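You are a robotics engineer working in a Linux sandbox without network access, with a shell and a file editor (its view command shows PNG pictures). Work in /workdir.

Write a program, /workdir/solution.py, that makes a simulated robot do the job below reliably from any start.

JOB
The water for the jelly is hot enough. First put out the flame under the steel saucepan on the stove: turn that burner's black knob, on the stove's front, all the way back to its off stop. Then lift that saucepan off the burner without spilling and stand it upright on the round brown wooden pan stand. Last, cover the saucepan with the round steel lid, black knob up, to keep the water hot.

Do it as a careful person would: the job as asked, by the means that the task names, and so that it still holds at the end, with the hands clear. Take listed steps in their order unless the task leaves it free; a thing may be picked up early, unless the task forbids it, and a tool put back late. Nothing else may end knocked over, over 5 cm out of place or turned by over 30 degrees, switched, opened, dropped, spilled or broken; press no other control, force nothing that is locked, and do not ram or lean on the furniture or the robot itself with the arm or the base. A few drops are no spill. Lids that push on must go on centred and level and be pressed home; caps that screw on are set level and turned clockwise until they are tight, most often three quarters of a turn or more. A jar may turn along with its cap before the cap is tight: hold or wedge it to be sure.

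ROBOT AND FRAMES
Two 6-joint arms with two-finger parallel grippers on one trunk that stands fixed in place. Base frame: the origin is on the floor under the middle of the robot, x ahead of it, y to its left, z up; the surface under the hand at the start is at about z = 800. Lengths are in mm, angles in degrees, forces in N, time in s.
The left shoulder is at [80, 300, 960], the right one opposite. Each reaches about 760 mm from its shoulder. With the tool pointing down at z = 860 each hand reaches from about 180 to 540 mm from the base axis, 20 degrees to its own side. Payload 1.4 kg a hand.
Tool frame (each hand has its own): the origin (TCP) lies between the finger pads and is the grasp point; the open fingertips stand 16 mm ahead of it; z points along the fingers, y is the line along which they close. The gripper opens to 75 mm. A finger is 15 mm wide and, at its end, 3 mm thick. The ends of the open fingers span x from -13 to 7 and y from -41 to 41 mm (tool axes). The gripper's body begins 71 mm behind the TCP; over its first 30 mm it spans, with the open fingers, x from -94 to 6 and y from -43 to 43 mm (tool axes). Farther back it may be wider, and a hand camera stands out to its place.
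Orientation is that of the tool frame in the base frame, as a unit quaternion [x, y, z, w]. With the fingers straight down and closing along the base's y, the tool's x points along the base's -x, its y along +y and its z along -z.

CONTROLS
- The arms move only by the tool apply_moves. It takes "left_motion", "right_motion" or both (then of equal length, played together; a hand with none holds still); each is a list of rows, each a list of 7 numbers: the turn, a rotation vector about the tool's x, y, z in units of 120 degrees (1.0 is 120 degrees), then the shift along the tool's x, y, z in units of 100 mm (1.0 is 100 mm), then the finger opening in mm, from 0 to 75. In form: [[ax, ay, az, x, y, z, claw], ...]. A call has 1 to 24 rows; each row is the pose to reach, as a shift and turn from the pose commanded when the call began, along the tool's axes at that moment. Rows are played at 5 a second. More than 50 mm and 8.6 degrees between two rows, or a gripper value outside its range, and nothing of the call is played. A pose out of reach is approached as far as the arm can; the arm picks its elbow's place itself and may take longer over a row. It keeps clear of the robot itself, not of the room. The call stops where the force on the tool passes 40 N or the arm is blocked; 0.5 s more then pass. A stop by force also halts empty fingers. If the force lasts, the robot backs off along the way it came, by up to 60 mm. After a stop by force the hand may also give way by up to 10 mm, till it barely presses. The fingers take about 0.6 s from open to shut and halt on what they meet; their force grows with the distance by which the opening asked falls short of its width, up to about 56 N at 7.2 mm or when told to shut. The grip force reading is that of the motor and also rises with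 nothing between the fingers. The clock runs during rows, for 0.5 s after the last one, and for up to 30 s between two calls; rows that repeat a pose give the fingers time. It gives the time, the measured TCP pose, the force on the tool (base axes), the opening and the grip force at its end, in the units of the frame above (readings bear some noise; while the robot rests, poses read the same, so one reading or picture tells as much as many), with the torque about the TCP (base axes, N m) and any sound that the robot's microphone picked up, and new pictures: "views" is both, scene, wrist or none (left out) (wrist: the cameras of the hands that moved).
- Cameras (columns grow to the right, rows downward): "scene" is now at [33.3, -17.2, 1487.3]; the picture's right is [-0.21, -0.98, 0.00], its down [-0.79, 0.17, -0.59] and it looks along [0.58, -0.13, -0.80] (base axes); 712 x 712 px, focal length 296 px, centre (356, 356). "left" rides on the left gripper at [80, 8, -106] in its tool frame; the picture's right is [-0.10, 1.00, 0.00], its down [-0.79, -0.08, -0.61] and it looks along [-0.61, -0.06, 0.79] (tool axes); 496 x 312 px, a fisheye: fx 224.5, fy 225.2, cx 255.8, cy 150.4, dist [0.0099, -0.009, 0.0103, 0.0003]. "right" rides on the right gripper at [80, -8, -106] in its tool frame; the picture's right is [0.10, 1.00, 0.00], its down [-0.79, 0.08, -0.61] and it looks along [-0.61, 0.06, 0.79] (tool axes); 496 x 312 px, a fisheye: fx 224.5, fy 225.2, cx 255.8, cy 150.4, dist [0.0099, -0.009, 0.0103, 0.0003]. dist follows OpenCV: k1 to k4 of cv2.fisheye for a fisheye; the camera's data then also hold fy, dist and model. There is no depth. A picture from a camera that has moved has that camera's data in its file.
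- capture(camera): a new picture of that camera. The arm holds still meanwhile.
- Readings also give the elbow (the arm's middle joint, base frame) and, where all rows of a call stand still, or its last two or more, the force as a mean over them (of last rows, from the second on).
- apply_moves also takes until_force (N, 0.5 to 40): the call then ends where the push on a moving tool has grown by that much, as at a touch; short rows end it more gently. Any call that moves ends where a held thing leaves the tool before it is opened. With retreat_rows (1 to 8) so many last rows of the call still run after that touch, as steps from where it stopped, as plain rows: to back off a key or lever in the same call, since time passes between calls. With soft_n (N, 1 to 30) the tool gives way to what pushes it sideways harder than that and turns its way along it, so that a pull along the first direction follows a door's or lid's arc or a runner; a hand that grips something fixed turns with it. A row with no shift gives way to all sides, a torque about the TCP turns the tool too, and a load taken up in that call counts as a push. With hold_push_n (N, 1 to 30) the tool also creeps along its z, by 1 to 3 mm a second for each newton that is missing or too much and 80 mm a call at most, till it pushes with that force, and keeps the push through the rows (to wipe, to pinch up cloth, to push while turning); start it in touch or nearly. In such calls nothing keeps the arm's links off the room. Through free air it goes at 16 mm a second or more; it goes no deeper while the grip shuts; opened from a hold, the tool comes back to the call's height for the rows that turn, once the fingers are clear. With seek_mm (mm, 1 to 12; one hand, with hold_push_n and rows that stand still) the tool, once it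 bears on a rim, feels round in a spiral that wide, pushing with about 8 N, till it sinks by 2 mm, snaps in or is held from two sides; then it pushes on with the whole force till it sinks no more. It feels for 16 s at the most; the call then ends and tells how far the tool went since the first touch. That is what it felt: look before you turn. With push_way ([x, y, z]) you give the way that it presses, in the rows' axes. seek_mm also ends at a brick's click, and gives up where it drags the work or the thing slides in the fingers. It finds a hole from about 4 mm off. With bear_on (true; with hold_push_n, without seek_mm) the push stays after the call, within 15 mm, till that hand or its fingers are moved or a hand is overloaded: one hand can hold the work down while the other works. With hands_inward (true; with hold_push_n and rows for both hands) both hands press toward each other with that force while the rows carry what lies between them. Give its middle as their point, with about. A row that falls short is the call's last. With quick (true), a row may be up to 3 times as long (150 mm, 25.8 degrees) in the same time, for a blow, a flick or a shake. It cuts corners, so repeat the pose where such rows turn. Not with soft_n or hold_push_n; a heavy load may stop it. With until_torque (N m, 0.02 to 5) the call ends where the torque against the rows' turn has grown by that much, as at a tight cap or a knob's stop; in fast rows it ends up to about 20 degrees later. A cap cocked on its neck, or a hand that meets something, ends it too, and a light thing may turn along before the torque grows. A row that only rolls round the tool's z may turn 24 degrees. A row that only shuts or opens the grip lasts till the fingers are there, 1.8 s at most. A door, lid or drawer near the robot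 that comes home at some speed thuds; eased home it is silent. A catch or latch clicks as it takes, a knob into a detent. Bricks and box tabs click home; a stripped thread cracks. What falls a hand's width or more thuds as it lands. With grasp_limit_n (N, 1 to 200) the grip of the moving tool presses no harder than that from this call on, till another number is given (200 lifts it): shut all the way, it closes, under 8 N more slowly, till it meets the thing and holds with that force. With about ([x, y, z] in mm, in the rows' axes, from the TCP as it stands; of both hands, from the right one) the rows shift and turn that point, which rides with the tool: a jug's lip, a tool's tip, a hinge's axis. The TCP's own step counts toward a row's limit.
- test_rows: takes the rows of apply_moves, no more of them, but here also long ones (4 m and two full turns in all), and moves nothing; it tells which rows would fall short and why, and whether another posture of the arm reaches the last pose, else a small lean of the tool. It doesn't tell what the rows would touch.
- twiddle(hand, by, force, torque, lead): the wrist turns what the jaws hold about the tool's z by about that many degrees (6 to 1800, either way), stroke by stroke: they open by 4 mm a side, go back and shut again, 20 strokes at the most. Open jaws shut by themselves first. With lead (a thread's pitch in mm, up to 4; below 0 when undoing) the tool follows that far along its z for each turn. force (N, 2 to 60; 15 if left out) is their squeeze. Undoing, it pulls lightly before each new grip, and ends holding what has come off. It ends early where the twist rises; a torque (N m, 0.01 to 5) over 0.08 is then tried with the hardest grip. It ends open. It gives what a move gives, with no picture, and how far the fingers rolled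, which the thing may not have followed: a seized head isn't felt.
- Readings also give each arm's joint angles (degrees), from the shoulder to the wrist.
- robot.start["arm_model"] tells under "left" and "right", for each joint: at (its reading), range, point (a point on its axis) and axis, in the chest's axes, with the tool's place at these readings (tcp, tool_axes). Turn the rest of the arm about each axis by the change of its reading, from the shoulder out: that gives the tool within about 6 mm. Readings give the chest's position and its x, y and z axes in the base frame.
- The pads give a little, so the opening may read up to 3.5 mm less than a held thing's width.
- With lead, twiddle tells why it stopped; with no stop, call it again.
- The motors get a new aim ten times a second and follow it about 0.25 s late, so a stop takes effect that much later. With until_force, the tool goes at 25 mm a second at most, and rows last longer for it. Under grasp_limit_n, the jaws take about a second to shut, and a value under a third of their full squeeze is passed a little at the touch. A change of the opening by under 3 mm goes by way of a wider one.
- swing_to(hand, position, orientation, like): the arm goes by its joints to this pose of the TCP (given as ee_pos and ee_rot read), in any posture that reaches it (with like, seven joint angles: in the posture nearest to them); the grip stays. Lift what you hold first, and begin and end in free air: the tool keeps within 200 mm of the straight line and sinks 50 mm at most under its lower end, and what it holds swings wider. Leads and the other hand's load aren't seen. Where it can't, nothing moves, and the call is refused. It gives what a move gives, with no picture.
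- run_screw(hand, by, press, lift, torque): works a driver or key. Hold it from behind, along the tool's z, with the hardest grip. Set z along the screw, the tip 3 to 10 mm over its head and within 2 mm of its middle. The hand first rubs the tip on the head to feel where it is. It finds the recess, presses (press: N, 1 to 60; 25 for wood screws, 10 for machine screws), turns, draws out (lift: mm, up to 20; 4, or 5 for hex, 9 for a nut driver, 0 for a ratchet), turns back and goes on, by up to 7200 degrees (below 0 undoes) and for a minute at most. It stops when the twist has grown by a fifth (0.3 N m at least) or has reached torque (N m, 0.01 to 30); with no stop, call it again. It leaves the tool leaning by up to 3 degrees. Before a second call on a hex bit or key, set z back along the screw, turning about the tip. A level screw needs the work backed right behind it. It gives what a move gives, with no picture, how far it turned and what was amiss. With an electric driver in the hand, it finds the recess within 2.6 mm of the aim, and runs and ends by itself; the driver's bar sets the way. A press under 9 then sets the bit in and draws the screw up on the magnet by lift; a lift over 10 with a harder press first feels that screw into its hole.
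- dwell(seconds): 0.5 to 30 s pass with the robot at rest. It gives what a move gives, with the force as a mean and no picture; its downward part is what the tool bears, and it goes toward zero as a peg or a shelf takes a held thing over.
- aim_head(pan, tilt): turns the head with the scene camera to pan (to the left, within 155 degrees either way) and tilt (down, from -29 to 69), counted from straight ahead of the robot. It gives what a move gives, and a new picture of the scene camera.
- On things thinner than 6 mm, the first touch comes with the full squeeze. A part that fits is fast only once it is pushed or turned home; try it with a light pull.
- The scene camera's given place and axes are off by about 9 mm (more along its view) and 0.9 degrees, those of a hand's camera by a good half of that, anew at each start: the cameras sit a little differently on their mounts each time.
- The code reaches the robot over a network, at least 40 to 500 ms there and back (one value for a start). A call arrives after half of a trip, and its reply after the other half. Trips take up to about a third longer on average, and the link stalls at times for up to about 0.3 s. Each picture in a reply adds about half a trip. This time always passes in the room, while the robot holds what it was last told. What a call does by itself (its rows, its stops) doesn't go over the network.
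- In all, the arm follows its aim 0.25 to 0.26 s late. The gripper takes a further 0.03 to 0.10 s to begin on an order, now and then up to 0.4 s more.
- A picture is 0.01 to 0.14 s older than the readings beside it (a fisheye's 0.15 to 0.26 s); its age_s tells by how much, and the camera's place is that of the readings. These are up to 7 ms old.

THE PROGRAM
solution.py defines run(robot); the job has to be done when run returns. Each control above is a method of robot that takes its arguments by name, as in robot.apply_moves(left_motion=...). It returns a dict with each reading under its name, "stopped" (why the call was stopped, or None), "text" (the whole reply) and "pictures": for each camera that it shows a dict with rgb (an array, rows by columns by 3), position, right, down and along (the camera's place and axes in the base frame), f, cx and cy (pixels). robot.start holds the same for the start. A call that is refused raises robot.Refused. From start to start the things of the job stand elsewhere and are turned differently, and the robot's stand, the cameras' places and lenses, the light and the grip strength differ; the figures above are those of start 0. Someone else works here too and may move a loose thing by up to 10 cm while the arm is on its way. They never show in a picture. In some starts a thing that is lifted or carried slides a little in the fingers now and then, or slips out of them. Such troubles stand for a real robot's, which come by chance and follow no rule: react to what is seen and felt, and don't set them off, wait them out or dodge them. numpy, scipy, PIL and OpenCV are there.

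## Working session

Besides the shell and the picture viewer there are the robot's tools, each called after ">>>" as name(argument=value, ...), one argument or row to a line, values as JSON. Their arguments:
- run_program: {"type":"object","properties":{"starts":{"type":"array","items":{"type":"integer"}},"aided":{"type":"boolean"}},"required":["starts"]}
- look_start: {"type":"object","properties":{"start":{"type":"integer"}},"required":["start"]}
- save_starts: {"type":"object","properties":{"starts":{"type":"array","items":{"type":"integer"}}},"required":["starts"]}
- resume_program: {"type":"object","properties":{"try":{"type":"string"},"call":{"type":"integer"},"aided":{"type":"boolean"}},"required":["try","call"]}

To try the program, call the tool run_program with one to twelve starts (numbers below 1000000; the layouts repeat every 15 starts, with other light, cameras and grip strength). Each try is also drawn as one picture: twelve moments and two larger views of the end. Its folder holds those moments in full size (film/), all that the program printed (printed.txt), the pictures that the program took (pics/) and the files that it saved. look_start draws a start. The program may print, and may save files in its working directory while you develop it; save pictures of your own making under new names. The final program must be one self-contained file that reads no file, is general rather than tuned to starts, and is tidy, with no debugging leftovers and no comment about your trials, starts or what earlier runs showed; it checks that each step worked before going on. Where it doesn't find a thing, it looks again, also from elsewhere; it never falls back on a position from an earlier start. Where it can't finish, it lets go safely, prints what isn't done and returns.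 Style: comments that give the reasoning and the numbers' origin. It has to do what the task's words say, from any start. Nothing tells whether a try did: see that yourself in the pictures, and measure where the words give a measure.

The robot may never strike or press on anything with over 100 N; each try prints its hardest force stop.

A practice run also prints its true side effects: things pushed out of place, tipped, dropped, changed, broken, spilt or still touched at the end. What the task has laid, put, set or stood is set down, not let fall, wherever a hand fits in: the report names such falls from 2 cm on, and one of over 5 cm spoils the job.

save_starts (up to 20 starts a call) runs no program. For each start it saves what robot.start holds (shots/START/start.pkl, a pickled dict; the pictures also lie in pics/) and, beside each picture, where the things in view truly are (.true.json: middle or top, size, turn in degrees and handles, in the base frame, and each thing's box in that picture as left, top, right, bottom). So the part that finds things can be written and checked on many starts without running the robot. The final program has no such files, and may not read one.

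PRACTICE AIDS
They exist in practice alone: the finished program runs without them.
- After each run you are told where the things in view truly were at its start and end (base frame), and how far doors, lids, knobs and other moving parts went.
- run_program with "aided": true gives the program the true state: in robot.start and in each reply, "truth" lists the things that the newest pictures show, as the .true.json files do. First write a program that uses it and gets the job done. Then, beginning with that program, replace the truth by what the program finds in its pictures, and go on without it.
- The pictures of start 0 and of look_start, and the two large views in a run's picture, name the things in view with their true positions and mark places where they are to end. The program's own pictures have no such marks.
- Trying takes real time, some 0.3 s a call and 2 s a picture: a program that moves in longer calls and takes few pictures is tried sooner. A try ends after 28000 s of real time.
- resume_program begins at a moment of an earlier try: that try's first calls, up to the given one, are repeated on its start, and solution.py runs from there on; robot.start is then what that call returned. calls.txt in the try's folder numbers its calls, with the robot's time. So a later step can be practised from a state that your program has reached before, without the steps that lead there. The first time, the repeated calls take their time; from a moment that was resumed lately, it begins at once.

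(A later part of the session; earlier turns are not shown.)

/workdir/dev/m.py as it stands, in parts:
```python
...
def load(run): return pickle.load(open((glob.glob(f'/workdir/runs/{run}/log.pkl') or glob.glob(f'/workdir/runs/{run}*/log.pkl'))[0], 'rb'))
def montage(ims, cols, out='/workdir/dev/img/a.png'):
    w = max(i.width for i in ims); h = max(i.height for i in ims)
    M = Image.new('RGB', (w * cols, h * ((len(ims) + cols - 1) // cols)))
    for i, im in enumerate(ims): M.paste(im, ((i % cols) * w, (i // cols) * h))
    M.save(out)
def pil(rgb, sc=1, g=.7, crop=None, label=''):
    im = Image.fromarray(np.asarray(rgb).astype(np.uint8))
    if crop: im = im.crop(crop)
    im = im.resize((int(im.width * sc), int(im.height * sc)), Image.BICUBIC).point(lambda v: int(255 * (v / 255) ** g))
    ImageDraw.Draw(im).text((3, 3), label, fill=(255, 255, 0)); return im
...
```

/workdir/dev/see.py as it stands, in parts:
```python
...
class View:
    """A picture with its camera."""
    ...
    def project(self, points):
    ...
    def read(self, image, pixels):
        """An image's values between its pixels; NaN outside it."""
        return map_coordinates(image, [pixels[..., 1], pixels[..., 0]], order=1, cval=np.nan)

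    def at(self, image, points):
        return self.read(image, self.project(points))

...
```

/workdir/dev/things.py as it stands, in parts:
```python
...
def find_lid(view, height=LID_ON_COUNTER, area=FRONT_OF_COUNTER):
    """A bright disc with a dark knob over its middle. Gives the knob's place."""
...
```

```bash
cd /workdir/dev; cat see.py things.py
```

```text
# ---------------------------------------------------------------- finding outlines in pictures
#
# A thing is found by laying its outline into a picture and moving it until it lies on edges.
# An outline is a list of parts (kind, points, tangents) in the thing's own frame, running
# anticlockwise as the camera sees it. The kind tells how the inside differs from the outside.
# A model is a function that gives the outline as seen from an eye, also in the thing's frame.

# The step from outside to inside that makes a plain edge: grey levels, for "brown" per cent of warmth.
PLAIN_STEP = {"bright": 15, "line": 15, "dark": -6, "black": -15, "brown": 5}


def arc(radius, z=0.0, first=0.0, last=360.0, count=48):
    """A level circle, or its part from one bearing to another."""
    angle = np.radians(np.linspace(first, last, count, endpoint=False))[:, None]
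    outward = np.cos(angle) * X + np.sin(angle) * Y
    return radius * outward + z * Z, np.cross(Z, outward) * np.sign(last - first)


def lines(ends, count=12):
    first, last = np.moveaxis(np.asarray(ends, float), 1, 0)[:, :, None]
    points = first + (last - first) * np.linspace(0, 1, count)[:, None]
    return points.reshape(-1, 3), np.repeat(unit(last - first)[:, 0], count, axis=0)


def silhouette(corners, eye, count=48):
    """The outline of a convex body."""
    rays = corners - eye
    ahead = unit(rays.mean(axis=0))
    right = unit(np.cross(ahead, Z))
    flat = rays @ np.c_[right, np.cross(ahead, right)] / (rays @ ahead)[:, None]
    ring = cv2.convexHull(flat.astype(np.float32), clockwise=True, returnPoints=False)[:, 0]
    ring = np.r_[ring, ring[0]]
    way = np.r_[0, np.cumsum(np.linalg.norm(np.diff(flat[ring], axis=0), axis=1))]
    side, share = np.divmod(np.interp((np.arange(count) + 0.5) / count * way[-1], way, range(len(ring))), 1)
    first, last = corners[ring[side.astype(int)]], corners[ring[side.astype(int) + 1]]
    return first + (last - first) * share[:, None], unit(last - first)


def grid(*spans):
    """Changes of a pose, given as (reach to either side, step) for shifts along and turns about x, y and z."""
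    ticks = [step * np.arange(-(reach // step), reach // step + 1) for reach, step in spans]
    return np.stack(np.meshgrid(*ticks, *[[0.0]] * (6 - len(spans))), axis=-1).reshape(-1, 6)


def changed(pose, change):
    """A pose shifted and turned in its own axes; also for many changes at once."""
    return (pose[0] + change[..., :3] @ pose[1].T,
            pose[1] @ Rotation.from_rotvec(change[..., 3:], degrees=True).as_matrix())


class View:
    """A picture with its camera."""

    def __init__(self, picture, eye_error=0.0):
        self.camera = picture
        self.eye = np.array(picture["position"]) - eye_error
        self.axes = np.array([picture["right"], picture["down"], picture["along"]])
        self.rgb = cv2.GaussianBlur(picture["rgb"].astype(np.float32), (0, 0), 0.7)
        self.grey = self.rgb.mean(axis=2)
        # Red against blue, in per cent of the brightness, so that shade and glare change it little.
        red, _, blue = cv2.split(cv2.GaussianBlur(self.rgb, (0, 0), 0.8))
        self.warmth = 100 * (red - blue) / (red + blue + 20)

    def project(self, points):
        camera = self.camera
        x, y, z = np.moveaxis((points - self.eye) @ self.axes.T, -1, 0)
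        if camera.get("model") == "fisheye":
            off_axis = np.hypot(x, y) + 1e-9
            angle = np.arctan2(off_axis, z)
            scale = angle * np.polyval([*camera["dist"][::-1], 1], angle ** 2) / off_axis
        else:
            scale = 1 / z
        return np.stack([camera["cx"] + camera["f"] * x * scale,
                         camera["cy"] + camera.get("fy", camera["f"]) * y * scale], axis=-1)

    def read(self, image, pixels):
        """An image's values between its pixels; NaN outside it."""
        return map_coordinates(image, [pixels[..., 1], pixels[..., 0]], order=1, cval=np.nan)

    def at(self, image, points):
        return self.read(image, self.project(points))

    def rings(self, image, centre, *radii):
        """An image's values on level circles, as far as they are in view."""
        values = self.at(image, np.concatenate([centre + arc(radius)[0] for radius in radii]))
        return np.nan_to_num(values, nan=np.nanmedian(values) if np.isfinite(values).any() else 1.0)

    def trace(self, points, tangents, pose):
        """Where a part of an outline lies in the picture, and its outward normals there."""
        place, axes = pose[0][..., None, :], np.swapaxes(pose[1], -1, -2)
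        pixels = self.project(place + points @ axes)
        along = unit(self.project(place + (points + tangents) @ axes) - pixels)
        return pixels, np.stack([-along[..., 1], along[..., 0]], axis=-1)

    def contrast(self, kind, pixels, normals):
        """How much an edge of this kind shows at these places; 1 is a plain one."""
        image = self.warmth if kind == "brown" else self.grey
        inner, outer = self.read(image, pixels - 1.5 * normals), self.read(image, pixels + 1.5 * normals)
        if kind == "line":  # brighter than both sides, and more than a mere step between them
            inner, outer = self.read(image, pixels), (inner + outer) / 2 + abs(inner - outer) / 4
        return np.nan_to_num((inner - outer) / PLAIN_STEP[kind])

    def outline(self, model, pose):
        return model((self.eye - pose[0]) @ pose[1])

    def search(self, model, pose, changes, tries=3, distance=20):
        """The few changed poses, some way apart, at which most of the outline lies on edges."""
        outline, scores = self.outline(model, pose), []
        for part in np.array_split(changes, len(changes) // 2000 + 1):
            poses = changed(pose, part)
            scores.append(sum(np.tanh(self.contrast(kind, *self.trace(points, tangents, poses))).sum(axis=1)
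                              for kind, points, tangents in outline))
        scores = np.concatenate(scores)
        for _ in range(tries):
            best = changes[np.argmax(scores)]
            yield changed(pose, best)
            scores[np.linalg.norm(changes - best, axis=1) < distance] = -np.inf

    def edges(self, outline, pose, reach):
        """The edge within `reach` pixels of each point of an outline, with its normal and a weight."""
        steps, found = np.linspace(-reach, reach, 25)[:, None], []
        for kind, points, tangents in outline:
            pixels, normals = self.trace(points, tangents, pose)
            contrast = self.contrast(kind, pixels + steps[..., None] * normals, normals)
            best = np.argmax(contrast * (1 - 0.3 * (steps / reach) ** 2), axis=0)
            weight = np.tanh(contrast[best, range(len(best))].clip(0)) * (abs(steps[best, 0]) < reach)
            found.append((points, pixels + steps[best] * normals, normals, weight))
        return [np.concatenate(column) for column in zip(*found)]

    def fit(self, model, pose, slack=0.0, reaches=(4, 2.5, 1.5, 1.5)):
        """Pull a model onto the edges near it; it may turn by about `slack` degrees.

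        Returns the share of the outline that then lies on an edge, and the pose.
        """
        spread = np.r_[30, 30, 30, np.ones(3) * slack]

        def misfit(numbers):
            place, axes = changed(pose, numbers * spread)
            return ((self.project(place + points @ axes.T) - pixels) * normals).sum(axis=1)

        numbers, fitted = np.zeros(6), pose
        for reach in reaches:
            points, pixels, normals, weight = self.edges(self.outline(model, fitted), fitted, reach)
            numbers = least_squares(lambda numbers: np.r_[weight * misfit(numbers), 0.5 * numbers],
                                    numbers, loss="cauchy", f_scale=0.7, max_nfev=15).x
            fitted = changed(pose, numbers * spread)
        return float(np.mean(weight * (abs(misfit(numbers)) < 1))), fitted

    def find(self, model, pose, changes, slack=0.0, **options):
        """Support and pose of the likely places of a model, the best first."""
        fits = [self.fit(model, rough, slack) for rough in self.search(model, pose, changes, **options)]
        return sorted(fits, key=lambda fit: -fit[0])


# ---------------------------------------------------------------- the things
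#
# The sizes are those of this kitchen's things, measured in the cameras' pictures.

BURNER_TOP, STAND_TOP = COUNTER + 112, COUNTER + 13
KNOB_HEIGHT, KNOB_BEFORE_BURNER = COUNTER + 56, 180
KNOB_AXES = np.c_[-Y, Z, -X]  # z out of the stove's front

# The pan's frame: the origin in the middle of its rim, x toward the handle, z up.
PAN_HEIGHT = 80
PAN_WEIGHT, PAN_WEIGHT_AT = 8.4, np.array([8, 0, -42])  # N with the water, from the joints' sag
HANDLE_MIDDLE, HANDLE_AXES = np.array([150, 0, 14]), turn(Y * -14)

# The lid's frame: the origin in the middle of its knob's head, z up.
LID_RADIUS, LID_EDGE = 78, -26
LID_ON_COUNTER, LID_OVER_RIM = COUNTER + 28, 26


def handle_points(along, across=0.0, up=0.0):
    return HANDLE_MIDDLE + np.stack(np.broadcast_arrays(along, across, up), axis=-1) @ HANDLE_AXES.T


def handle_line(pan):
    """Points along the middle of the handle, in the base frame."""
    return pan[0] + handle_points(np.arange(-75, 61, 15)) @ pan[1].T


def ring_model(kind, radius, z=0.0):
    return lambda eye: [(kind, *arc(radius, z))]


def fingers_model(gap):
    """The lower and upper edge of each finger's tip, in the tool frame."""
    y = gap / 2
    edges = np.array([[[6, y + 6.5, -10], [6, y + 2, 14]], [[-1, y, 14], [-23, y, -10]]])
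    return lambda eye: [("black", *lines(np.r_[edges, edges[:, ::-1] * [1, -1, 1]]))]


def pan_body_model(eye):
    """The pan from beside its handle: far rim, wall under the near rim, copper foot and both flanks."""
    front = bearing(eye)
    left, right = (turn(Z * (front + side * np.degrees(np.arccos(66 / np.hypot(*eye[:2]))))) @ X * 66
                   for side in (-1, 1))
    return [("line", *arc(72, 0, front + 85, front + 290, 16)),
            ("dark", *arc(72, -2, front + 10, front - 75, 12)),
            ("brown", *arc(60, -67, front + 60, front - 68, 16)),
            ("dark", *lines([[left - 8 * Z, left - 55 * Z], [right - 55 * Z, right - 20 * Z]], 8))]


def pan_model(eye):
    """With the handle, a rounded bar that narrows at its end. That end tells the most, so it counts extra."""
    around = np.radians(np.arange(15, 360, 30))
    across, up = (np.sign(part) * abs(part) ** 0.5 / 2 for part in (np.cos(around), np.sin(around)))
    corners = np.concatenate([handle_points(along, width * across, thickness * up)
                              for along, width, thickness in ((-55, 28, 13.5), (45, 30, 13.7), (60, 20, 11.6))])
    end = lines([[handle_points(60, 9.5, -4), handle_points(60, 9.5, 4)]], 10)
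    return pan_body_model(eye) + [("dark", *silhouette(corners, eye)), ("black", *end)]


# ---------------------------------------------------------------- seen from the head
#
# These places are up to 30 mm off, but alike for things that lie near each other.

FRONT_OF_COUNTER = np.array([450, 0]), (190, 520)  # where the arms reach: middle and half sizes
TOP_OF_STOVE = np.array([790, 0]), (170, 520)


def near(place, reach=130):
    """An area that takes in a thing which someone has moved by up to 100 mm."""
    return place, (reach, reach)


def round_things(view, model, height, area, least=0.55):
    """Places of level circles at this height, the plainest first."""
    start, shifts = area[0], grid(*[(reach, 4) for reach in area[1]])
    for support, (place, _) in view.find(model, (at_height(start, height), UPRIGHT), shifts, tries=8, distance=30):
        # The fit takes the distance from the size; the known height tells it better and checks the size.
        scale = (height - view.eye[2]) / (place[2] - view.eye[2])
        if support > least and abs(scale - 1) < 0.07:
            yield view.eye + (place - view.eye) * scale


def find_pan(view, foot=BURNER_TOP, area=TOP_OF_STOVE):
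    """The rim is a bright line. Gives its middle."""
    return next(round_things(view, ring_model("line", 72), foot + PAN_HEIGHT, area), None)


def find_stand(view, area=FRONT_OF_COUNTER):
    """Warmer in colour than the counter, and even inside, which a plate of fruit is not."""
    for place in round_things(view, ring_model("brown", 73), STAND_TOP, area, least=0.45):
        dark, light = np.percentile(view.rings(view.grey, place, 5, 20, 40, 60), (5, 95))
        cold, warm = np.percentile(view.rings(view.warmth, place, 5, 20, 40, 60), (10, 90))
        outside = np.median(view.rings(view.warmth, place, 90))
        if light < 2.2 * dark and warm - cold < 12 and (warm + cold) / 2 > outside + 2.5:
            return place
    return None


def find_lid(view, height=LID_ON_COUNTER, area=FRONT_OF_COUNTER):
    """A bright disc with a dark knob over its middle. Gives the knob's place."""
    for place in round_things(view, ring_model("bright", LID_RADIUS + 1), height + LID_EDGE, area):
        knob, steel = place - LID_EDGE * Z, np.percentile(view.rings(view.grey, place, 40, 60), 25)
        black = np.percentile(view.rings(view.grey, knob, 4, 8, 12), 15)  # the rest may be glare
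        if max(black, np.median(view.rings(view.grey, place, 95))) < 0.7 * steel:
            return knob
    return None


def bare_counter(view):
    """A test of points on the counter: grain and glare change by less than 4 grey levels a pixel, edges by more."""
    colours = cv2.GaussianBlur(view.rgb, (0, 0), 1.2)
    slope = np.hypot(*np.gradient(colours, axis=(0, 1))).max(axis=2)
    return lambda points: view.at(slope, points) < 4


# ---------------------------------------------------------------- seen from a hand
#
# These poses share the errors of the arm's readings, so they are right for the hand that saw them.

def see(arm, name, finder):
    """Look with a hand's camera; if the thing does not show, once more from further back."""
    for last in (False, True):
        view = arm.look()
        pose = finder(view)
        if pose is not None:
            return view, pose
        if not last:
            arm.back_off(30)
    raise Failed(f"the {arm.side} hand does not see the {name}")


def best_pose(fits, least):
    support, pose = fits[0]
    note('      fit', [round(f[0], 2) for f in fits])  #DEV
    return pose if support > least else None


def see_knob(arm, guess):
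    """The middle of the knob's round base, and how many degrees its pointer is from off (straight down)."""
    view, (centre, _) = see(arm, "knob", lambda view: best_pose(view.find(
        ring_model("dark", 22.5), (guess, KNOB_AXES), grid((60, 2.5), (40, 2.5), (36, 12)), distance=15), 0.72))
    angles = np.arange(-32, 144)
    spin = np.radians(angles)[:, None, None]
    rays = np.linspace(16.5, 21, 6)[:, None] * (-Z * np.cos(spin) - Y * np.sin(spin))
    light = view.at(view.grey, centre + rays).mean(axis=1)
    # The pointer is a thin pale mark: brighter than the knob 12 degrees to either side.
    peak = np.nan_to_num(light[12:-12] - np.maximum(light[:-24], light[24:]))
    note('      knob', centre - TRUTH.get('left burner knob', {}).get('centre', centre), angles[12 + peak.argmax()], round(peak.max()), 'true', TRUTH.get('left burner knob', {}).get('now'))  #DEV
    return centre, angles[12 + peak.argmax()] if peak.max() > 5 else None


def see_pan(arm, guess, turned=3):
    """First the body, then the handle, which may be `turned` by so many degrees from the guess."""
    def finder(view):
        _, body = view.find(pan_body_model, guess, grid((36, 12), (48, 4), (60, 3)), slack=3)[0]
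        body = body[0], leaning(body[1][:, 2], guess[1][:, 2]) @ guess[1]
        turns = grid((0, 1), (0, 1), (0, 1), (3, 3), (6, 0.5), (turned, 1))
        return best_pose(view.find(pan_model, body, turns, slack=3, distance=3), 0.58)

    return see(arm, "pan's handle", finder)


def flame_shows(view, pan):
    """Whether the gap under the near half of the pan's foot is deep blue."""
    front = bearing((view.eye - pan[0]) @ pan[1])
    gap = np.concatenate([arc(55, -PAN_HEIGHT - depth, front - 60, front + 60)[0] for depth in (4, 8, 12)])
    note('      flame', np.mean(view.at(view.warmth, pan[0] + gap @ pan[1].T) < -28))  #DEV
    return np.mean(view.at(view.warmth, pan[0] + gap @ pan[1].T) < -28) > 0.2


def see_level(arm, name, model, guess):
    """A round thing that lies about level below the hand."""
    return see(arm, name, lambda view: best_pose(
        view.find(model, guess, grid((60, 4), (60, 4), (30, 10)), slack=6), 0.55))[1]


LID_MODEL = ring_model("bright", LID_RADIUS, LID_EDGE)
RIM_MODEL = ring_model("bright", 73.5)


def see_lid_in_hand(arm, held):
    """The lid's pose in the tool frame. Gripped by its round knob, it can tip and slide."""
    place, tool = arm.pose
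    guess = place + tool @ held[0], tool @ held[1]
    changes = grid((8, 4), (8, 4), (8, 4), (28, 4), (28, 4))
    lid = best_pose(arm.look().find(LID_MODEL, guess, changes, slack=6, distance=8), 0.5)
    if lid is None or arm.gap < 10:
        raise Failed("the lid has slipped out of the fingers")
    return (lid[0] - place) @ tool, tool.T @ lid[1]
```

```bash
cd /workdir/dev; cat job.py rec.py
```

```text
# ---------------------------------------------------------------- getting ready

def calibrate(arm):
    """Find where the hand's camera truly sits, from its own fingers against the pale wall."""
    arm.back_off(0, up=100)
    for height, yaw in (300, -10), (360, 15):
        arm.swing((np.array([400, 330 * arm.sign, COUNTER + height]), pointing(15, yaw * arm.sign)))
        place, tool = arm.pose
        support, (seen, _) = arm.look().find(fingers_model(arm.gap), arm.pose, grid(*[(15, 1.5)] * 3), tries=1)[0]
        note('      eye', (seen - place) @ tool, round(support, 2))  #DEV
        if support > 0.6:
            arm.eye_error = (seen - place) @ tool
            break
    arm.park()


# ---------------------------------------------------------------- the knob

KNOB_ROLL = 30  # to either side; the wrist has no room for more at every place of the knob


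def hand_at_knob(knob, back, roll=0.0, up=0.0):
    """Pitched by 42 degrees, the camera below the hand clears the counter and faces the knob squarely."""
    spin = turn(X * roll)
    return knob + spin @ [-back, 0, up], spin @ pointing(42)


def turn_knob(arm, knob, by):
    """One stroke toward off."""
    arm.move(hand_at_knob(knob, 55, -KNOB_ROLL), within=3)
    # The bar tapers and sheds the fingers, so they take it at its root, 19 mm before the base.
    for back in (35, 19, 19):
        knob, _ = see_knob(arm, knob)
        arm.move(hand_at_knob(knob, back, -KNOB_ROLL), within=2)
    # 12 N turns the knob, and lets the fingers slide round it at the stop instead of forcing that.
    if arm.grip(0, 12) > 20:
        note('      knob gap', arm.gap, 'at', (arm.pose[0] - knob))  #DEV
        place, tool = arm.aim
        spins = [turn(X * roll) for roll in np.linspace(5, by, int(by / 5))]
        try:
            arm.play([(knob + spin @ (place - knob), spin @ tool) for spin in spins])
        except Failed as trouble:  # the pointer will tell what came of it
            print("While turning the knob,", trouble)
        tp('left burner knob')  #DEV
    arm.grip(75)
    arm.move(hand_at_knob(knob, 55, by - KNOB_ROLL), hand_at_knob(knob, 55, 0, 10))


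def put_out_flame(rig):
    _, pan = rig.survey(pan=find_pan)
    knob = at_height(pan - KNOB_BEFORE_BURNER * X, KNOB_HEIGHT)
    arm = max(rig.arms, key=lambda arm: arm.room(hand_at_knob(knob, 90, 0, 25), hand_at_knob(knob, 10, -KNOB_ROLL),
                                                 hand_at_knob(knob, 10), hand_at_knob(knob, 10, KNOB_ROLL)))
    arm.swing(hand_at_knob(knob, 160, 0, 110))
    arm.move(hand_at_knob(knob, 105, 0, 35))
    knob, angle = see_knob(arm, knob)
    before = None
    for _ in range(6):
        # 25 degrees more than is left, as the wrist gives way and the pointer is read within about 5.
        by = min(2 * KNOB_ROLL, max(angle or 0, 0) + 25) if angle is not None else 2 * KNOB_ROLL
        turn_knob(arm, knob, by)
        before, (knob, angle) = angle, see_knob(arm, knob)
        if None not in (before, angle) and before + 15 <= by and (angle <= 4 or before - 2 <= angle <= 10):
            break
    else:
        raise Failed("the knob does not come to its off stop")
    arm.move(hand_at_knob(knob, 160, 0, 110))
    arm.park()


# ---------------------------------------------------------------- the pan

# N m a degree. The three wrist joints are soft, and they yield a little more than they read.
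STIFFNESS = np.radians([80, 80, 80, 9, 9, 9])


def hand_at_handle(pan, back=0.0):
    """From behind, one finger above the handle and one below, so that their length bears the pan's leverage."""
    tool = pan[1] @ HANDLE_AXES @ np.c_[-Y, Z, -X]
    # 10 mm short of the middle leaves 18 between the handle's end and the gripper's body.
    return pan[0] + pan[1] @ HANDLE_MIDDLE + tool @ [8, 0, -10 - back], tool


class HeldPan:
    """The pan in the hand. A state is (x, y and z of its rim, its turn since the grip, the share of it borne)."""

    def __init__(self, arm, pan, hand):
        self.arm, self.pan, self.hand = arm, pan, hand
        self.state = np.r_[pan[0], 0, 0]

    def pan_at(self, state):
        return state[:3], turn(Z * state[3]) @ self.pan[1]

    def hand_at(self, state):
        spin = turn(Z * state[3])
        return state[:3] + spin @ (self.hand[0] - self.pan[0]), spin @ self.hand[1]

    def levers(self, state, joints):
        """The lever of the pan's weight about each joint, in mm."""
        _, points, axes = self.arm.forward(joints)
        place, tilt = self.pan_at(state)
        return (np.cross(place + tilt @ PAN_WEIGHT_AT - points, -Z) * axes).sum(axis=1)

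    def resting_state(self, place):
        """The turn with which the wrist bears the pan most easily at a place.

        With a lever of about 300 mm it sags so far that the robot takes the arm for blocked.
        """
        options, joints = [], self.arm.solve(self.hand)
        for turned in range(-30, 131, 3):
            state = np.r_[place, turned, 1]
            solved = self.arm.solve(self.hand_at(state), joints)
            if solved is not None:
                joints = solved
                room = min((joints - self.arm.low).min(), (self.arm.high - joints).min())
                options.append((abs(self.levers(state, joints)[3:]).max() + 8 * max(0, 10 - room), turned))
        if not options:
            raise Failed("the stand is out of reach with the pan")
        note('      resting', place, min(options))  #DEV
        return np.r_[place, min(options)[1], 1]

    def carry(self, *legs):
        """Through (state, rows) in one go, commanding each joint as much too far as the weight bends it back."""
        aims, joints = [], self.arm.joints
        for goal, rows in legs:
            # Three rows to gather and lose speed keep the water calm.
            for share in ease(rows, 3 if rows > 6 else 1):
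                state = self.state + (goal - self.state) * share
                solved = self.arm.solve(self.hand_at(state), joints)
                joints = joints if solved is None else solved
                torques = PAN_WEIGHT * state[4] * self.levers(state, joints) / 1000
                aims.append(self.arm.forward(joints - torques / STIFFNESS)[0])
            self.state = goal
        self.arm.play(aims, step=49.9)
        note('      state', self.state); tp()  #DEV

    def set_down(self, place):
        """Lower the pan and hand its weight over gradually, so that the hand does not spring up when it opens."""
        there = np.r_[place, self.state[3], 1]
        self.carry((there, 10), (there * [1, 1, 1, 1, 0], 10))


def take_pan(arm, pan):
    """Feel the way onto the handle by sight. Returns the pan in the hand."""
    arm.opening = 70
    arm.swing(hand_at_handle(pan, 150))
    view, pan = see_pan(arm, pan, turned=20)
    if flame_shows(view, pan):
        raise StillBurning("the flame still burns")
    # The fingertips reach the handle's end at 70 mm.
    for back in (95, 45, 0):
        arm.move(hand_at_handle(pan, back), within=4)
        _, pan = see_pan(arm, pan)
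        note('      pan in tool', (pan[0] + pan[1] @ HANDLE_MIDDLE - arm.pose[0]) @ arm.pose[1], turn_vector(pan[1] @ turn(Z * 180)))  #DEV
    arm.move(hand_at_handle(pan), within=3)
    if not 10 < arm.grip(0) < 18:  # the handle is 14 mm thick
        raise Failed("the fingers have missed the handle")
    note('      pan in tool', (pan[0] + pan[1] @ HANDLE_MIDDLE - arm.pose[0]) @ arm.pose[1]); tp()  #DEV
    return HeldPan(arm, pan, arm.pose)


class StillBurning(Failed):
    pass


def carry_pan(rig, held, start, stand):
    """From `start` onto the stand, both as the head sees them. Returns where the head then sees rim and stand."""
    # The head's view and the hand's readings differ by a shift, which each look brings up to date.
    shift = held.state[:3] - start
    taken = held.state + [0, 0, 0, 0, 1]
    lifted = taken + [0, 0, 60, 0, 0]
    # The first halt is high and short of the stand, so that the head sees both. The swing there must
    # follow the lift at once, as the wrist cannot bear the pan at rest over the burner.
    halt = held.resting_state(at_height(stand + shift + 50 * unit(at_height(start - stand, 0)), lifted[2]))
    held.carry((taken, 3), (lifted, 3), (halt, 17))
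    try:
        _, stand = rig.survey(stand=lambda view: find_stand(view, near(stand)))
        goal = at_height(stand, STAND_TOP + PAN_HEIGHT)
        hover = held.resting_state(goal + shift + 45 * Z)
    except Failed:
        held.carry((lifted, 17), (taken, 3), (taken * [1, 1, 1, 1, 0], 3))
        raise
    held.carry((hover, 14))
    for last in (False, False, True):
        rim = find_pan(rig.look(), STAND_TOP + 45, near(goal, 60))
        note('      rim at hover', None if rim is None else rim - goal)  #DEV
        if rim is not None:
            shift[:2] = (held.state[:3] - rim)[:2]
        held.set_down(goal + shift)
        rim = find_pan(rig.look(), STAND_TOP, near(goal, 60))
        note('      rim down', None if rim is None else rim - goal)  #DEV
        # The stand is 12 mm wider all round than the pan's foot.
        if rim is None or apart(rim, goal) < 12 or last:
            return goal
        shift[:2] = (held.state[:3] - rim)[:2]
        borne = held.state + [0, 0, 0, 0, 1]
        held.carry((borne, 5), (np.r_[goal + shift + 45 * Z, borne[3:]], 10))


def move_pan(rig, pan=None):
    """Onto the stand, from the burner or from `pan`, its pose on the counter. Returns its pose on the stand."""
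    arm = rig.right  # the handle then swings to the right, away from the things on the counter
    if pan is None:
        view, rim, stand = rig.survey(pan=find_pan, stand=find_stand)
        pan = rim, turn(Z * 180)  # the handle points to the cook
        plan = HeldPan(arm, pan, hand_at_handle(pan))
        if clear_lid_away(rig, view, pan, plan.pan_at(plan.resting_state(at_height(stand, STAND_TOP + PAN_HEIGHT)))):
            view, rim, stand = rig.survey(pan=find_pan, stand=find_stand)
    held = take_pan(arm, pan)
    goal = carry_pan(rig, held, rim, stand)
    arm.grip(70)
    tp()  #DEV
    arm.back_off(90, up=80)
    arm.park()
    _, rim = rig.survey(pan=lambda view: find_pan(view, STAND_TOP, near(goal)))
    note('      rim at end', rim - goal); tp(); tp('wooden pan stand')  #DEV
    if apart(rim, goal) > 25:
        raise Failed("the pan does not stand in the middle of its stand")
    return rim, turn(Z * bearing(held.pan_at(held.state)[1][:, 0]))


# ---------------------------------------------------------------- the lid

# Balls that take in the hand (x, y, z and radius in the tool frame): fingers, body, wrist and camera.
HAND = np.array([[-10, 0, -25, 40], [-20, 0, -86, 50], [-62, 0, -86, 50], [0, 0, -150, 50], [0, 0, -220, 50],
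                 [40, 0, -106, 20], [80, 0, -106, 28]])
LID_IN_HAND = np.array([-2, 0, 6])  # the knob's head so near the fingertips keeps them 4 mm off the steel
LID_OPENING = 60
LID_CARRIED = STAND_TOP + 115 + 35 - LID_EDGE  # its edge 35 mm above the tip of the pan's handle


def hand_at_lid(knob, tool, back=0.0):
    return knob - tool @ (LID_IN_HAND + back * Z), tool


def clearance(hand, points):
    """The gap between the hand and a handle of 15 mm half width."""
    balls = hand[0] + HAND[:, :3] @ hand[1].T
    return (np.linalg.norm(balls[:, None] - points, axis=2) - HAND[:, 3:]).min() - 15


def plan_hand(rig, handle, *ways):
    """The arm, and its tool axes for each way (a list of the knob's places), to keep best off limits and handle.

    The pitch is the same for all ways, so that the lid stays level. Returns a rating first:
    over 0, the hand keeps 10 mm off the handle and has joints to spare.
    """
    def rate(arm, pitch, yaw, way):
        outward = unit(at_height(way[0] - arm.points[0], 0))
        tool = pointing(pitch, bearing(outward) + yaw)
        poses = [hand_at_lid(way[0], tool, back) for back in (100, 50)] + [hand_at_lid(knob, tool) for knob in way]
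        gap = min(clearance(pose, handle) for pose in poses)
        # 25 mm further out, as the head's places are that uncertain.
        room = arm.room(*[(place + 25 * outward, tool) for place, _ in poses[2:]]) if gap > 0 else -1
        return min(room, gap - 10, 20) - abs(yaw) / 10, tool

    plans = []
    for arm in rig.arms:
        for pitch in range(40, 76, 5):
            best = [max((rate(arm, pitch, yaw, way) for yaw in (0, -20, 20)), key=lambda rated: rated[0])
                    for way in ways]
            # The steeper the hand, the further the camera below it stays from the counter.
            plans.append((min(rating for rating, _ in best) + min(0, pitch - 55) / 2, arm, *[tool for _, tool in best]))
    plan = max(plans, key=lambda plan: plan[0])
    note('      plan', round(plan[0]), plan[1].side, [(round(angle_between(t[:, 2], Z) - 90), round(bearing(t[:, 2]))) for t in plan[2:]])  #DEV
    return plan


def way_up(lid, handle):
    """The knob's way from the counter to carrying height, first out from under the handle."""
    closest = min(handle, key=lambda point: apart(point, lid))
    out = lid + unit(at_height(lid - closest, 0)) * max(0, LID_RADIUS + 55 - apart(closest, lid))
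    return [lid, lid + 30 * Z, out + 30 * Z, at_height(out, LID_CARRIED)]


def way_down(rim):
    return [rim + LID_OVER_RIM * Z, at_height(rim, LID_CARRIED)]


def take_lid(arm, knob, tool):
    """Grip the lid's knob by sight. Returns the lid's pose as it lay, and in the tool frame."""
    arm.opening = LID_OPENING
    arm.swing(hand_at_lid(knob + 15 * Z, tool, 100))
    lid = knob, UPRIGHT
    for back in (45, 15, 0):
        lid = see_level(arm, "lid", LID_MODEL, lid)
        arm.move(hand_at_lid(lid[0], tool, back), within=2)
    lid = see_level(arm, "lid", LID_MODEL, lid)
    note('      lid in tool', (lid[0] - arm.pose[0]) @ arm.pose[1], lid[1][:, 2] * 57); tp('saucepan lid')  #DEV
    if np.linalg.norm(hand_at_lid(lid[0], tool)[0] - arm.pose[0]) > 3:
        arm.move(hand_at_lid(lid[0], tool), within=2)
    if not 24 < arm.grip(0, 30) < 34:  # the head is 30 mm wide
        raise Failed("the fingers have missed the lid's knob")
    place, tool = arm.pose
    return lid, ((lid[0] - place) @ tool, tool.T @ lid[1])


def lay_lid(arm, held, seat, tool):
    """From above onto `seat`, a pose for the lid, however it has come to sit in the fingers."""
    for up in (30, 10, -3):  # 3 mm too far, so that it surely rests before the fingers open
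        if up > 0:
            held = see_lid_in_hand(arm, held)
            note('      held', held[0], angle_between(held[1][:, 2], tool.T @ Z)); tp('saucepan lid')  #DEV
        level = leaning(seat[1][:, 2], tool @ held[1][:, 2]) @ tool
        arm.move((seat[0] + up * Z - level @ held[0], level), within=1.5 if up > 0 else np.inf, step=12)
    tp('saucepan lid')  #DEV
    arm.grip(LID_OPENING)
    tp('saucepan lid')  #DEV
    arm.back_off(60, up=50)
    arm.park()


def clear_lid_away(rig, view, pan, pan_to_be):
    """If the pan's handle would bar the way to the lid, first lay the lid on a bare spot nearby."""
    lid, handle = find_lid(view), handle_line(pan_to_be)
    if lid is None or min(apart(point, lid) for point in handle) > 100:
        return False
    steps = sorted(grid((240, 15), (240, 15))[:, :3], key=np.linalg.norm)
    disc = np.concatenate([arc(radius)[0] for radius in range(10, LID_RADIUS + 16, 5)])
    bare = bare_counter(view)
    for step in steps:
        spot = lid + step
        # Not deeper, where the dark stove shows no edge against the dark counter.
        if step[0] > 0 or min(apart(point, spot) for point in handle) < 130 or apart(pan_to_be[0], spot) < 190:
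            continue
        swept = np.concatenate([at_height(lid + step * share, COUNTER) + disc for share in (0.5, 1)])
        if not bare(swept[np.linalg.norm((swept - lid)[:, :2], axis=1) > LID_RADIUS + 16]).all():
            continue
        rating, arm, tool, tool_there = plan_hand(rig, handle_line(pan), [lid, lid + 35 * Z], [spot, spot + 35 * Z])
        if rating > 0 and plan_hand(rig, handle, way_up(spot, handle), way_down(pan_to_be[0]))[0] > 0:
            note('      aside', step)  #DEV
            seen, held = take_lid(arm, lid, tool)
            arm.move(hand_at_lid(seen[0] + 35 * Z, tool), hand_at_lid(seen[0] + step + 35 * Z, tool_there))
            lay_lid(arm, held, (seen[0] + step, seen[1]), tool_there)
            return True
    return False


def cover_pan(rig, pan):
    _, rim, lid = rig.survey(pan=lambda view: find_pan(view, STAND_TOP, near(pan[0])), lid=find_lid)
    handle = handle_line((rim, pan[1]))
    way = way_up(lid, handle)
    _, arm, tool, tool_there = plan_hand(rig, handle, way, way_down(rim))
    # The lid will hide the pan from the hand, so the empty hand first goes to see where the lid belongs.
    seat = rim, UPRIGHT
    arm.opening = LID_OPENING
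    arm.swing(hand_at_lid(rim + (LID_OVER_RIM + 30) * Z, tool_there, 80))
    for up in (45, 10, None):
        seat = see_level(arm, "pan's rim", RIM_MODEL, seat)
        note('      seat', seat[0], seat[1][:, 2] * 57)  #DEV
        if up is not None:
            arm.move(hand_at_lid(seat[0] + (LID_OVER_RIM + up) * Z, tool_there), within=3)
    seat = seat[0] + LID_OVER_RIM * seat[1][:, 2], seat[1]
    arm.back_off(40, up=60)
    seen, held = take_lid(arm, lid, tool)
    arm.move(*[hand_at_lid(knob + seen[0] - lid, tool) for knob in way[1:]])
    held = see_lid_in_hand(arm, held)
    arm.move(hand_at_lid(seat[0] + (LID_CARRIED - LID_OVER_RIM - rim[2]) * Z, tool_there))
    lay_lid(arm, held, seat, tool_there)
    _, lid = rig.survey(lid=lambda view: find_lid(view, rim[2] + LID_OVER_RIM, near(rim)))
    note('      lid at end', lid - rim); tp('saucepan lid'); tp()  #DEV


def run(robot):
    rig = Rig(robot)
    for arm in rig.arms:
        calibrate(arm)
    put_out_flame(rig)
    pan = move_pan(rig)
    cover_pan(rig, pan)


# ---- dev recorder
import pickle, sys, traceback
np.set_printoptions(precision=1, suppress=True, linewidth=200)
LOG = []; TRUTH = {}; DEV = []
def note(*a):
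    if not DEV: DEV.append(open('dev.txt', 'w'))
    print(*a, file=DEV[0], flush=True)
def tp(name='steel saucepan'):
    t = TRUTH.get(name)
    if not t: return
    if name == 'steel saucepan':
        h = np.array(t['handles'][0]); note('       TRUE pan axis', (h - turn(Z * (t['yaw'] + 2.3)) @ X * 150)[:2], 'handle', h, 'tilt', t['tilt'], 'yaw', t['yaw'], 'z', t['foot_top_z'])
    else: note('       TRUE', name, *[t[k] for k in ('centre', 'tilt', 'foot_top_z', 'now') if k in t])
class Rec:
    def __init__(s, robot):
        s.r = robot; s.start = robot.start; s.Refused = robot.Refused
        s.keep('start', {}, robot.start, '')
    def keep(s, name, kw, rep, who):
        for t in rep.get('truth') or []: TRUTH[t['name']] = t
        LOG.append(dict(name=name, kw=kw, rep=rep, who=who))
        h = kw.get('hand') or ('left' if 'left_motion' in kw else 'right' if 'right_motion' in kw else None)
        line = f"{len(LOG)-1:3d} t={rep.get('t')} {who} {name}"
        if h:
            line += f" {h[0]}{len(kw.get(h+'_motion', []))} p={rep[h+'_ee_pos']} gap={rep[h+'_finger_gap']} F={rep[h+'_wrist_force']}"
        if name == 'capture': line += ' ' + kw['camera']
        if rep.get('stopped'): line += ' STOP ' + rep['stopped'][:110]
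        for k in rep:
            if 'sound' in k or 'hear' in k: line += f' {k}={rep[k]}'
        note(line)
    def __getattr__(s, name):
        def f(**kw):
            rep = getattr(s.r, name)(**kw)
            st = [fr.name for fr in traceback.extract_stack()[:-1]]
            st = [n for n in st[st.index('run') + 1:] if n not in ('run', 'call', 'play', 'look', 'arrive', '<lambda>')]
            s.keep(name, kw, rep, '>'.join(st))
            return rep
        return f
_run = run
def run(robot):
    try: _run(Rec(robot))
    finally: pickle.dump(LOG, open('log.pkl', 'wb'))
```

```bash
cd /workdir/dev; cat dv.py m.py show.sh; cat t21.py; ls ../runs; ls ../shots | head -30 | tr '\n' ' '
```

```text
exec(open('core.py').read()); exec(open('see.py').read()); exec(open('things.py').read())
from m import *
import time
np.set_printoptions(precision=1, suppress=True, linewidth=200)
def rd(L,i,key): return [e['rep'][key] for e in L[:i+1] if key in e['rep']][-1]
def tcp(L,i,n): return np.array(rd(L,i,n+'_ee_pos')),Rotation.from_quat(rd(L,i,n+'_ee_rot')).as_matrix()
def truth(L,i,name): return [t for e in L[:i+1] for t in e['rep'].get('truth') or [] if t['name']==name][-1]
def pan_axis(t): return at_height(t['centre']+turn(Z*(t['yaw']-175))@[68.5,-6,0],t['foot_top_z'][0]+80)
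def finger_shift(L,i,n):
    g=rd(L,i,n+'_finger_gap')/2; p,R=tcp(L,i,n); v=View(L[i]['rep']['pictures'][n])
    s,(q,_)=v.find(fingers_model(2*g),(p,R),grid(*[(14,1.5)]*3),tries=1)[0]
    return (q-p)@R
def overlay(v,items,crop=None,S=2,label='',g=.7):
    crop=crop or (0,0,v.grey.shape[1],v.grey.shape[0])
    im=pil(v.camera['rgb'],S,g,crop,label); d=ImageDraw.Draw(im)
    for model,pose in items:
        for kind,pts,tg in v.outline(model,pose):
            for q in (v.trace(pts,tg,pose)[0]+.5-crop[:2])*S:
                if np.isfinite(q).all(): d.ellipse([q[0]-1,q[1]-1,q[0]+1,q[1]+1],fill=dict(dark='red',line='lime',brown='yellow',bright='magenta',black='cyan')[kind])
    return im
import sys, pickle, glob, numpy as np
from PIL import Image, ImageDraw
def load(run): return pickle.load(open((glob.glob(f'/workdir/runs/{run}/log.pkl') or glob.glob(f'/workdir/runs/{run}*/log.pkl'))[0], 'rb'))
def montage(ims, cols, out='/workdir/dev/img/a.png'):
    w = max(i.width for i in ims); h = max(i.height for i in ims)
    M = Image.new('RGB', (w * cols, h * ((len(ims) + cols - 1) // cols)))
    for i, im in enumerate(ims): M.paste(im, ((i % cols) * w, (i // cols) * h))
    M.save(out)
def pil(rgb, sc=1, g=.7, crop=None, label=''):
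    im = Image.fromarray(np.asarray(rgb).astype(np.uint8))
    if crop: im = im.crop(crop)
    im = im.resize((int(im.width * sc), int(im.height * sc)), Image.BICUBIC).point(lambda v: int(255 * (v / 255) ** g))
    ImageDraw.Draw(im).text((3, 3), label, fill=(255, 255, 0)); return im
if __name__ == '__main__':  # cols scale gamma run:idx,idx[@crop] ...
    cols, sc, g = int(sys.argv[1]), float(sys.argv[2]), float(sys.argv[3]); ims = []
    for a in sys.argv[4:]:
        crop = None
        if '@' in a: a, c = a.split('@'); crop = tuple(map(int, c.split(',')))
        run, idx = a.split(':'); L = load(run)
        for i in idx.split(','):
            for k, p in L[int(i)]['rep']['pictures'].items(): ims.append(pil(p['rgb'], sc, g, crop, f'{run}:{i} {k}'))
    montage(ims, cols)
# compact dev log: drops plain move/capture lines unless they stopped
grep -vE "^ *[0-9]+ t=[0-9.]+ [^ ]* (capture|apply_moves|swing_to|aim_head)" -h --line-buffered /workdir/runs/$1/dev.txt > /dev/null
awk '/STOP/ || /sound/ || !/^ *[0-9]+ t=/ {sub(/^ +/,""); print n": "$0} /^ *[0-9]+ t=/ {n=$1}' /workdir/runs/$1/dev.txt | cut -c1-170
exec(open('dv.py').read()); exec(open('job.py').read())
import json
TRUTH={}; note=lambda *a:print(*a,end=' ')
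class R0:
    def __init__(s,st): s.start=st
for n in range(15):
    st=pickle.load(open(f'../shots/{n}/start.pkl','rb')); rig=Rig(R0(st)); t0=time.time()
    T={t['name']:t for f in ('scene','left','right') for t in json.load(open(f'../shots/{n}/pics/000_{f}.true.json'))['things']}
    lid=at_height(T['saucepan lid']['centre'],828); S=at_height(T['wooden pan stand']['centre'],893); pan=pan_axis(T['steel saucepan']),turn(Z*177.3)
    knob=np.array(T['left burner knob']['centre'])+7*X
    print(n,'knob',[round(arm.room(hand_at_knob(knob, 90, 0, 25), hand_at_knob(knob, 10, -KNOB_ROLL),hand_at_knob(knob, 10), hand_at_knob(knob, 10, KNOB_ROLL))) for arm in rig.arms],end=' ')
    plan=HeldPan(rig.right,pan,hand_at_handle(pan)); tobe=plan.pan_at(plan.resting_state(S)); h=handle_line(tobe)
    plan.resting_state(at_height(S+50*unit(at_height(pan[0]-S,0)),1052))
    print('d',round(min(apart(p,lid) for p in h)),end=''); plan_hand(rig,h,way_up(lid,h),way_down(S)); print(f'{time.time()-t0:.1f}s')
002_start0
003_start0
004_start0
004_start6
005_start6
006_start6
007_start5
008_start5
009_start6
010_start0
011_start1
011_start13
011_start3
011_start7
012_start10
012_start13
013_start11
013_start2
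013_start4
013_start5
013_start9
014_start0
014_start7
0 1 10 11 12 13 14 15 16 17 18 19 2 3 4 5 6 7 8 9 
```

```bash
cd /workdir/dev; sh show.sh 014_start7 | tail -90 | cut -c1-170
```

```text
3: eye [ 2.8 -3.7  0.1] 0.92
7: eye [ 3.1  1.7 -2.7] 0.86
12: fit [0.97, 0.56, 0.53]
12: knob [6.3 1.3 3.1] 90 23 true 90.0
16: fit [1.0, 0.63, 0.57]
16: knob [5.2 1.2 0.1] 92 14 true 90.0
20: fit [0.93, 0.69, 0.62]
20: knob [5.  0.6 0.1] 92 10 true 90.0
23: fit [0.93, 0.64, 0.54]
23: knob [ 4.8  0.3 -0.1] 91 18 true 90.0
25: knob gap 38.3 at [-18.8  -0.5   0. ]
26: TRUE left burner knob [579.0, 3.0, 856.0] 31.6
29: fit [0.95, 0.63, 0.52]
29: knob [3.8 1.5 2.3] 34 25 true 31.6
31: fit [0.99, 0.69, 0.56]
31: knob [5.6 1.3 0.1] 34 27 true 31.6
35: fit [0.94, 0.62, 0.47]
35: knob [5.2 0.8 0.3] 34 25 true 31.6
38: fit [0.91, 0.68, 0.62]
38: knob [4.6 0.2 0.6] 34 26 true 31.6
40: knob gap 21.6 at [-22.3  -1.   -3.6]
41: TRUE left burner knob [579.0, 3.0, 856.0] -0.0
44: fit [0.91, 0.59, 0.5]
44: knob [4.7 1.4 2.8] 1 31 true -0.0
47: resting [411.  229.7 893. ] (np.float64(161.18312153708382), 93)
49: fit [0.83, 0.81, 0.68]
49: flame 0.0
52: fit [0.84, 0.84, 0.71]
52: pan in tool [ -9.6   0.1 105.4] [ 4.4  0.2 -1.5]
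54: fit [0.85, 0.85, 0.75]
54: pan in tool [-8.3 -0.8 56. ] [ 4.6  0.2 -1.5]
58: fit [0.86, 0.74, 0.71]
58: pan in tool [-9.7  0.2  8. ] [ 4.9 -0.  -1.9]
62: pan in tool [-8.  -0.2  9.5]
62: TRUE pan axis [765.8  -0.1] handle [ 616.    7. 1006.] tilt 0 yaw 175.0 z [912.0, 1027.0]
62: resting [ 419.8  203.3 1060.4] (np.float64(165.50362495479908), 93)
63: state [ 419.8  203.3 1060.4   93.     1. ]
63: TRUE pan axis [422.2 212. ] handle [ 423.   62. 1067.] tilt 5 yaw -92.0 z [953.0, 1095.0]
64: resting [374.7 228.5 946.4] (np.float64(156.6362130626975), 96)
65: state [374.7 228.5 946.4  96.    1. ]
65: TRUE pan axis [376.8 237.6] handle [388.  88. 960.] tilt 4 yaw -88.0 z [850.0, 986.0]
66: rim at hover [-27.9   5.   45. ]
67: state [402.6 223.6 901.4  96.    0. ]
67: TRUE pan axis [396.1 235.4] handle [410.  86. 908.] tilt 0 yaw -87.0 z [813.0, 930.0]
68: rim down [-7.   6.5  0. ]
69: TRUE pan axis [396.1 235.4] handle [410.  86. 907.] tilt 0 yaw -87.0 z [813.0, 928.0]
72: rim at end [-7.4  5.9  0. ]
72: TRUE pan axis [396.1 235.4] handle [410.  86. 907.] tilt 0 yaw -87.0 z [813.0, 928.0]
72: TRUE wooden pan stand [409.0, 231.0, 806.0] 0 [800.0, 813.0]
73: plan -19 right [(40, 58), (40, 57)]
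75: fit [0.83, 0.83, 0.58]
75: seat [388.3 236.1 904.8] [ 1.9 -2.9 56.9]
78: fit [0.71, 0.52, 0.4]
78: seat [385.6 237.5 903.3] [ 1.9 -3.  56.9]
82: fit [0.59, 0.48, 0.34]
82: seat [386.4 247.3 904.7] [ 1.  -1.8 57. ]
85: fit [0.95, 0.65, 0.58]
88: fit [0.89, 0.59, 0.58]
90: fit [0.87, 0.53, 0.5]
92: fit [0.91, 0.54, 0.38]
92: lid in tool [-3.   0.2  5.2] [ 1.1 -3.  56.9]
92: TRUE saucepan lid [422.0, -4.0, 816.0] 0 [800.0, 833.0]
95: fit [0.82, 0.82, 0.27]
97: fit [0.72, 0.66, 0.62]
97: held [5.5 0.4 6.4] 2.828565508629669
97: TRUE saucepan lid [395.0, 244.0, 976.0] 2 [957.0, 995.0]
101: fit [0.8, 0.53, 0.5]
101: held [0.7 0.  3.3] 3.326028928955186
101: TRUE saucepan lid [396.0, 249.0, 941.0] 2 [921.0, 960.0]
105: TRUE saucepan lid [398.0, 253.0, 912.0] 1 [893.0, 932.0]
106: TRUE saucepan lid [398.0, 253.0, 910.0] 3 [887.0, 933.0]
109: lid at end [ 6.7 23.  26. ]
109: TRUE saucepan lid [398.0, 253.0, 910.0] 3 [887.0, 933.0]
109: TRUE pan axis [396.1 235.4] handle [410.  86. 907.] tilt 0 yaw -87.0 z [813.0, 928.0]
```

```bash
cd /workdir/dev; cat > t23.py <<'E'
exec(open('dv.py').read()); exec(open('job.py').read())
TRUTH={}; note=lambda *a:None
L=load('014_start7')
v=View(L[47]['rep']['pictures']['scene'])
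lid=find_lid(v); print(lid)
colours = cv2.GaussianBlur(v.rgb, (0, 0), 1.2)
slope = np.hypot(*np.gradient(colours, axis=(0, 1))).max(axis=2)
xs=np.arange(700,150,-1.); ys=np.arange(550,-550,-1.)
P=np.stack([*np.meshgrid(xs,ys,indexing='ij'),np.full((len(xs),len(ys)),800.)],-1)
px=v.project(P).astype(np.float32)
top=cv2.remap(v.camera['rgb'],px[...,0],px[...,1],cv2.INTER_LINEAR)
s=v.at(slope,P); t2=top.copy(); t2[~(s<4)]=(255,0,0)
montage([pil(top,1),pil(t2,1)],1)
E
rm -f img/a.png; python3 t23.py
```

```text
[432.4  -9.6 828. ]
```

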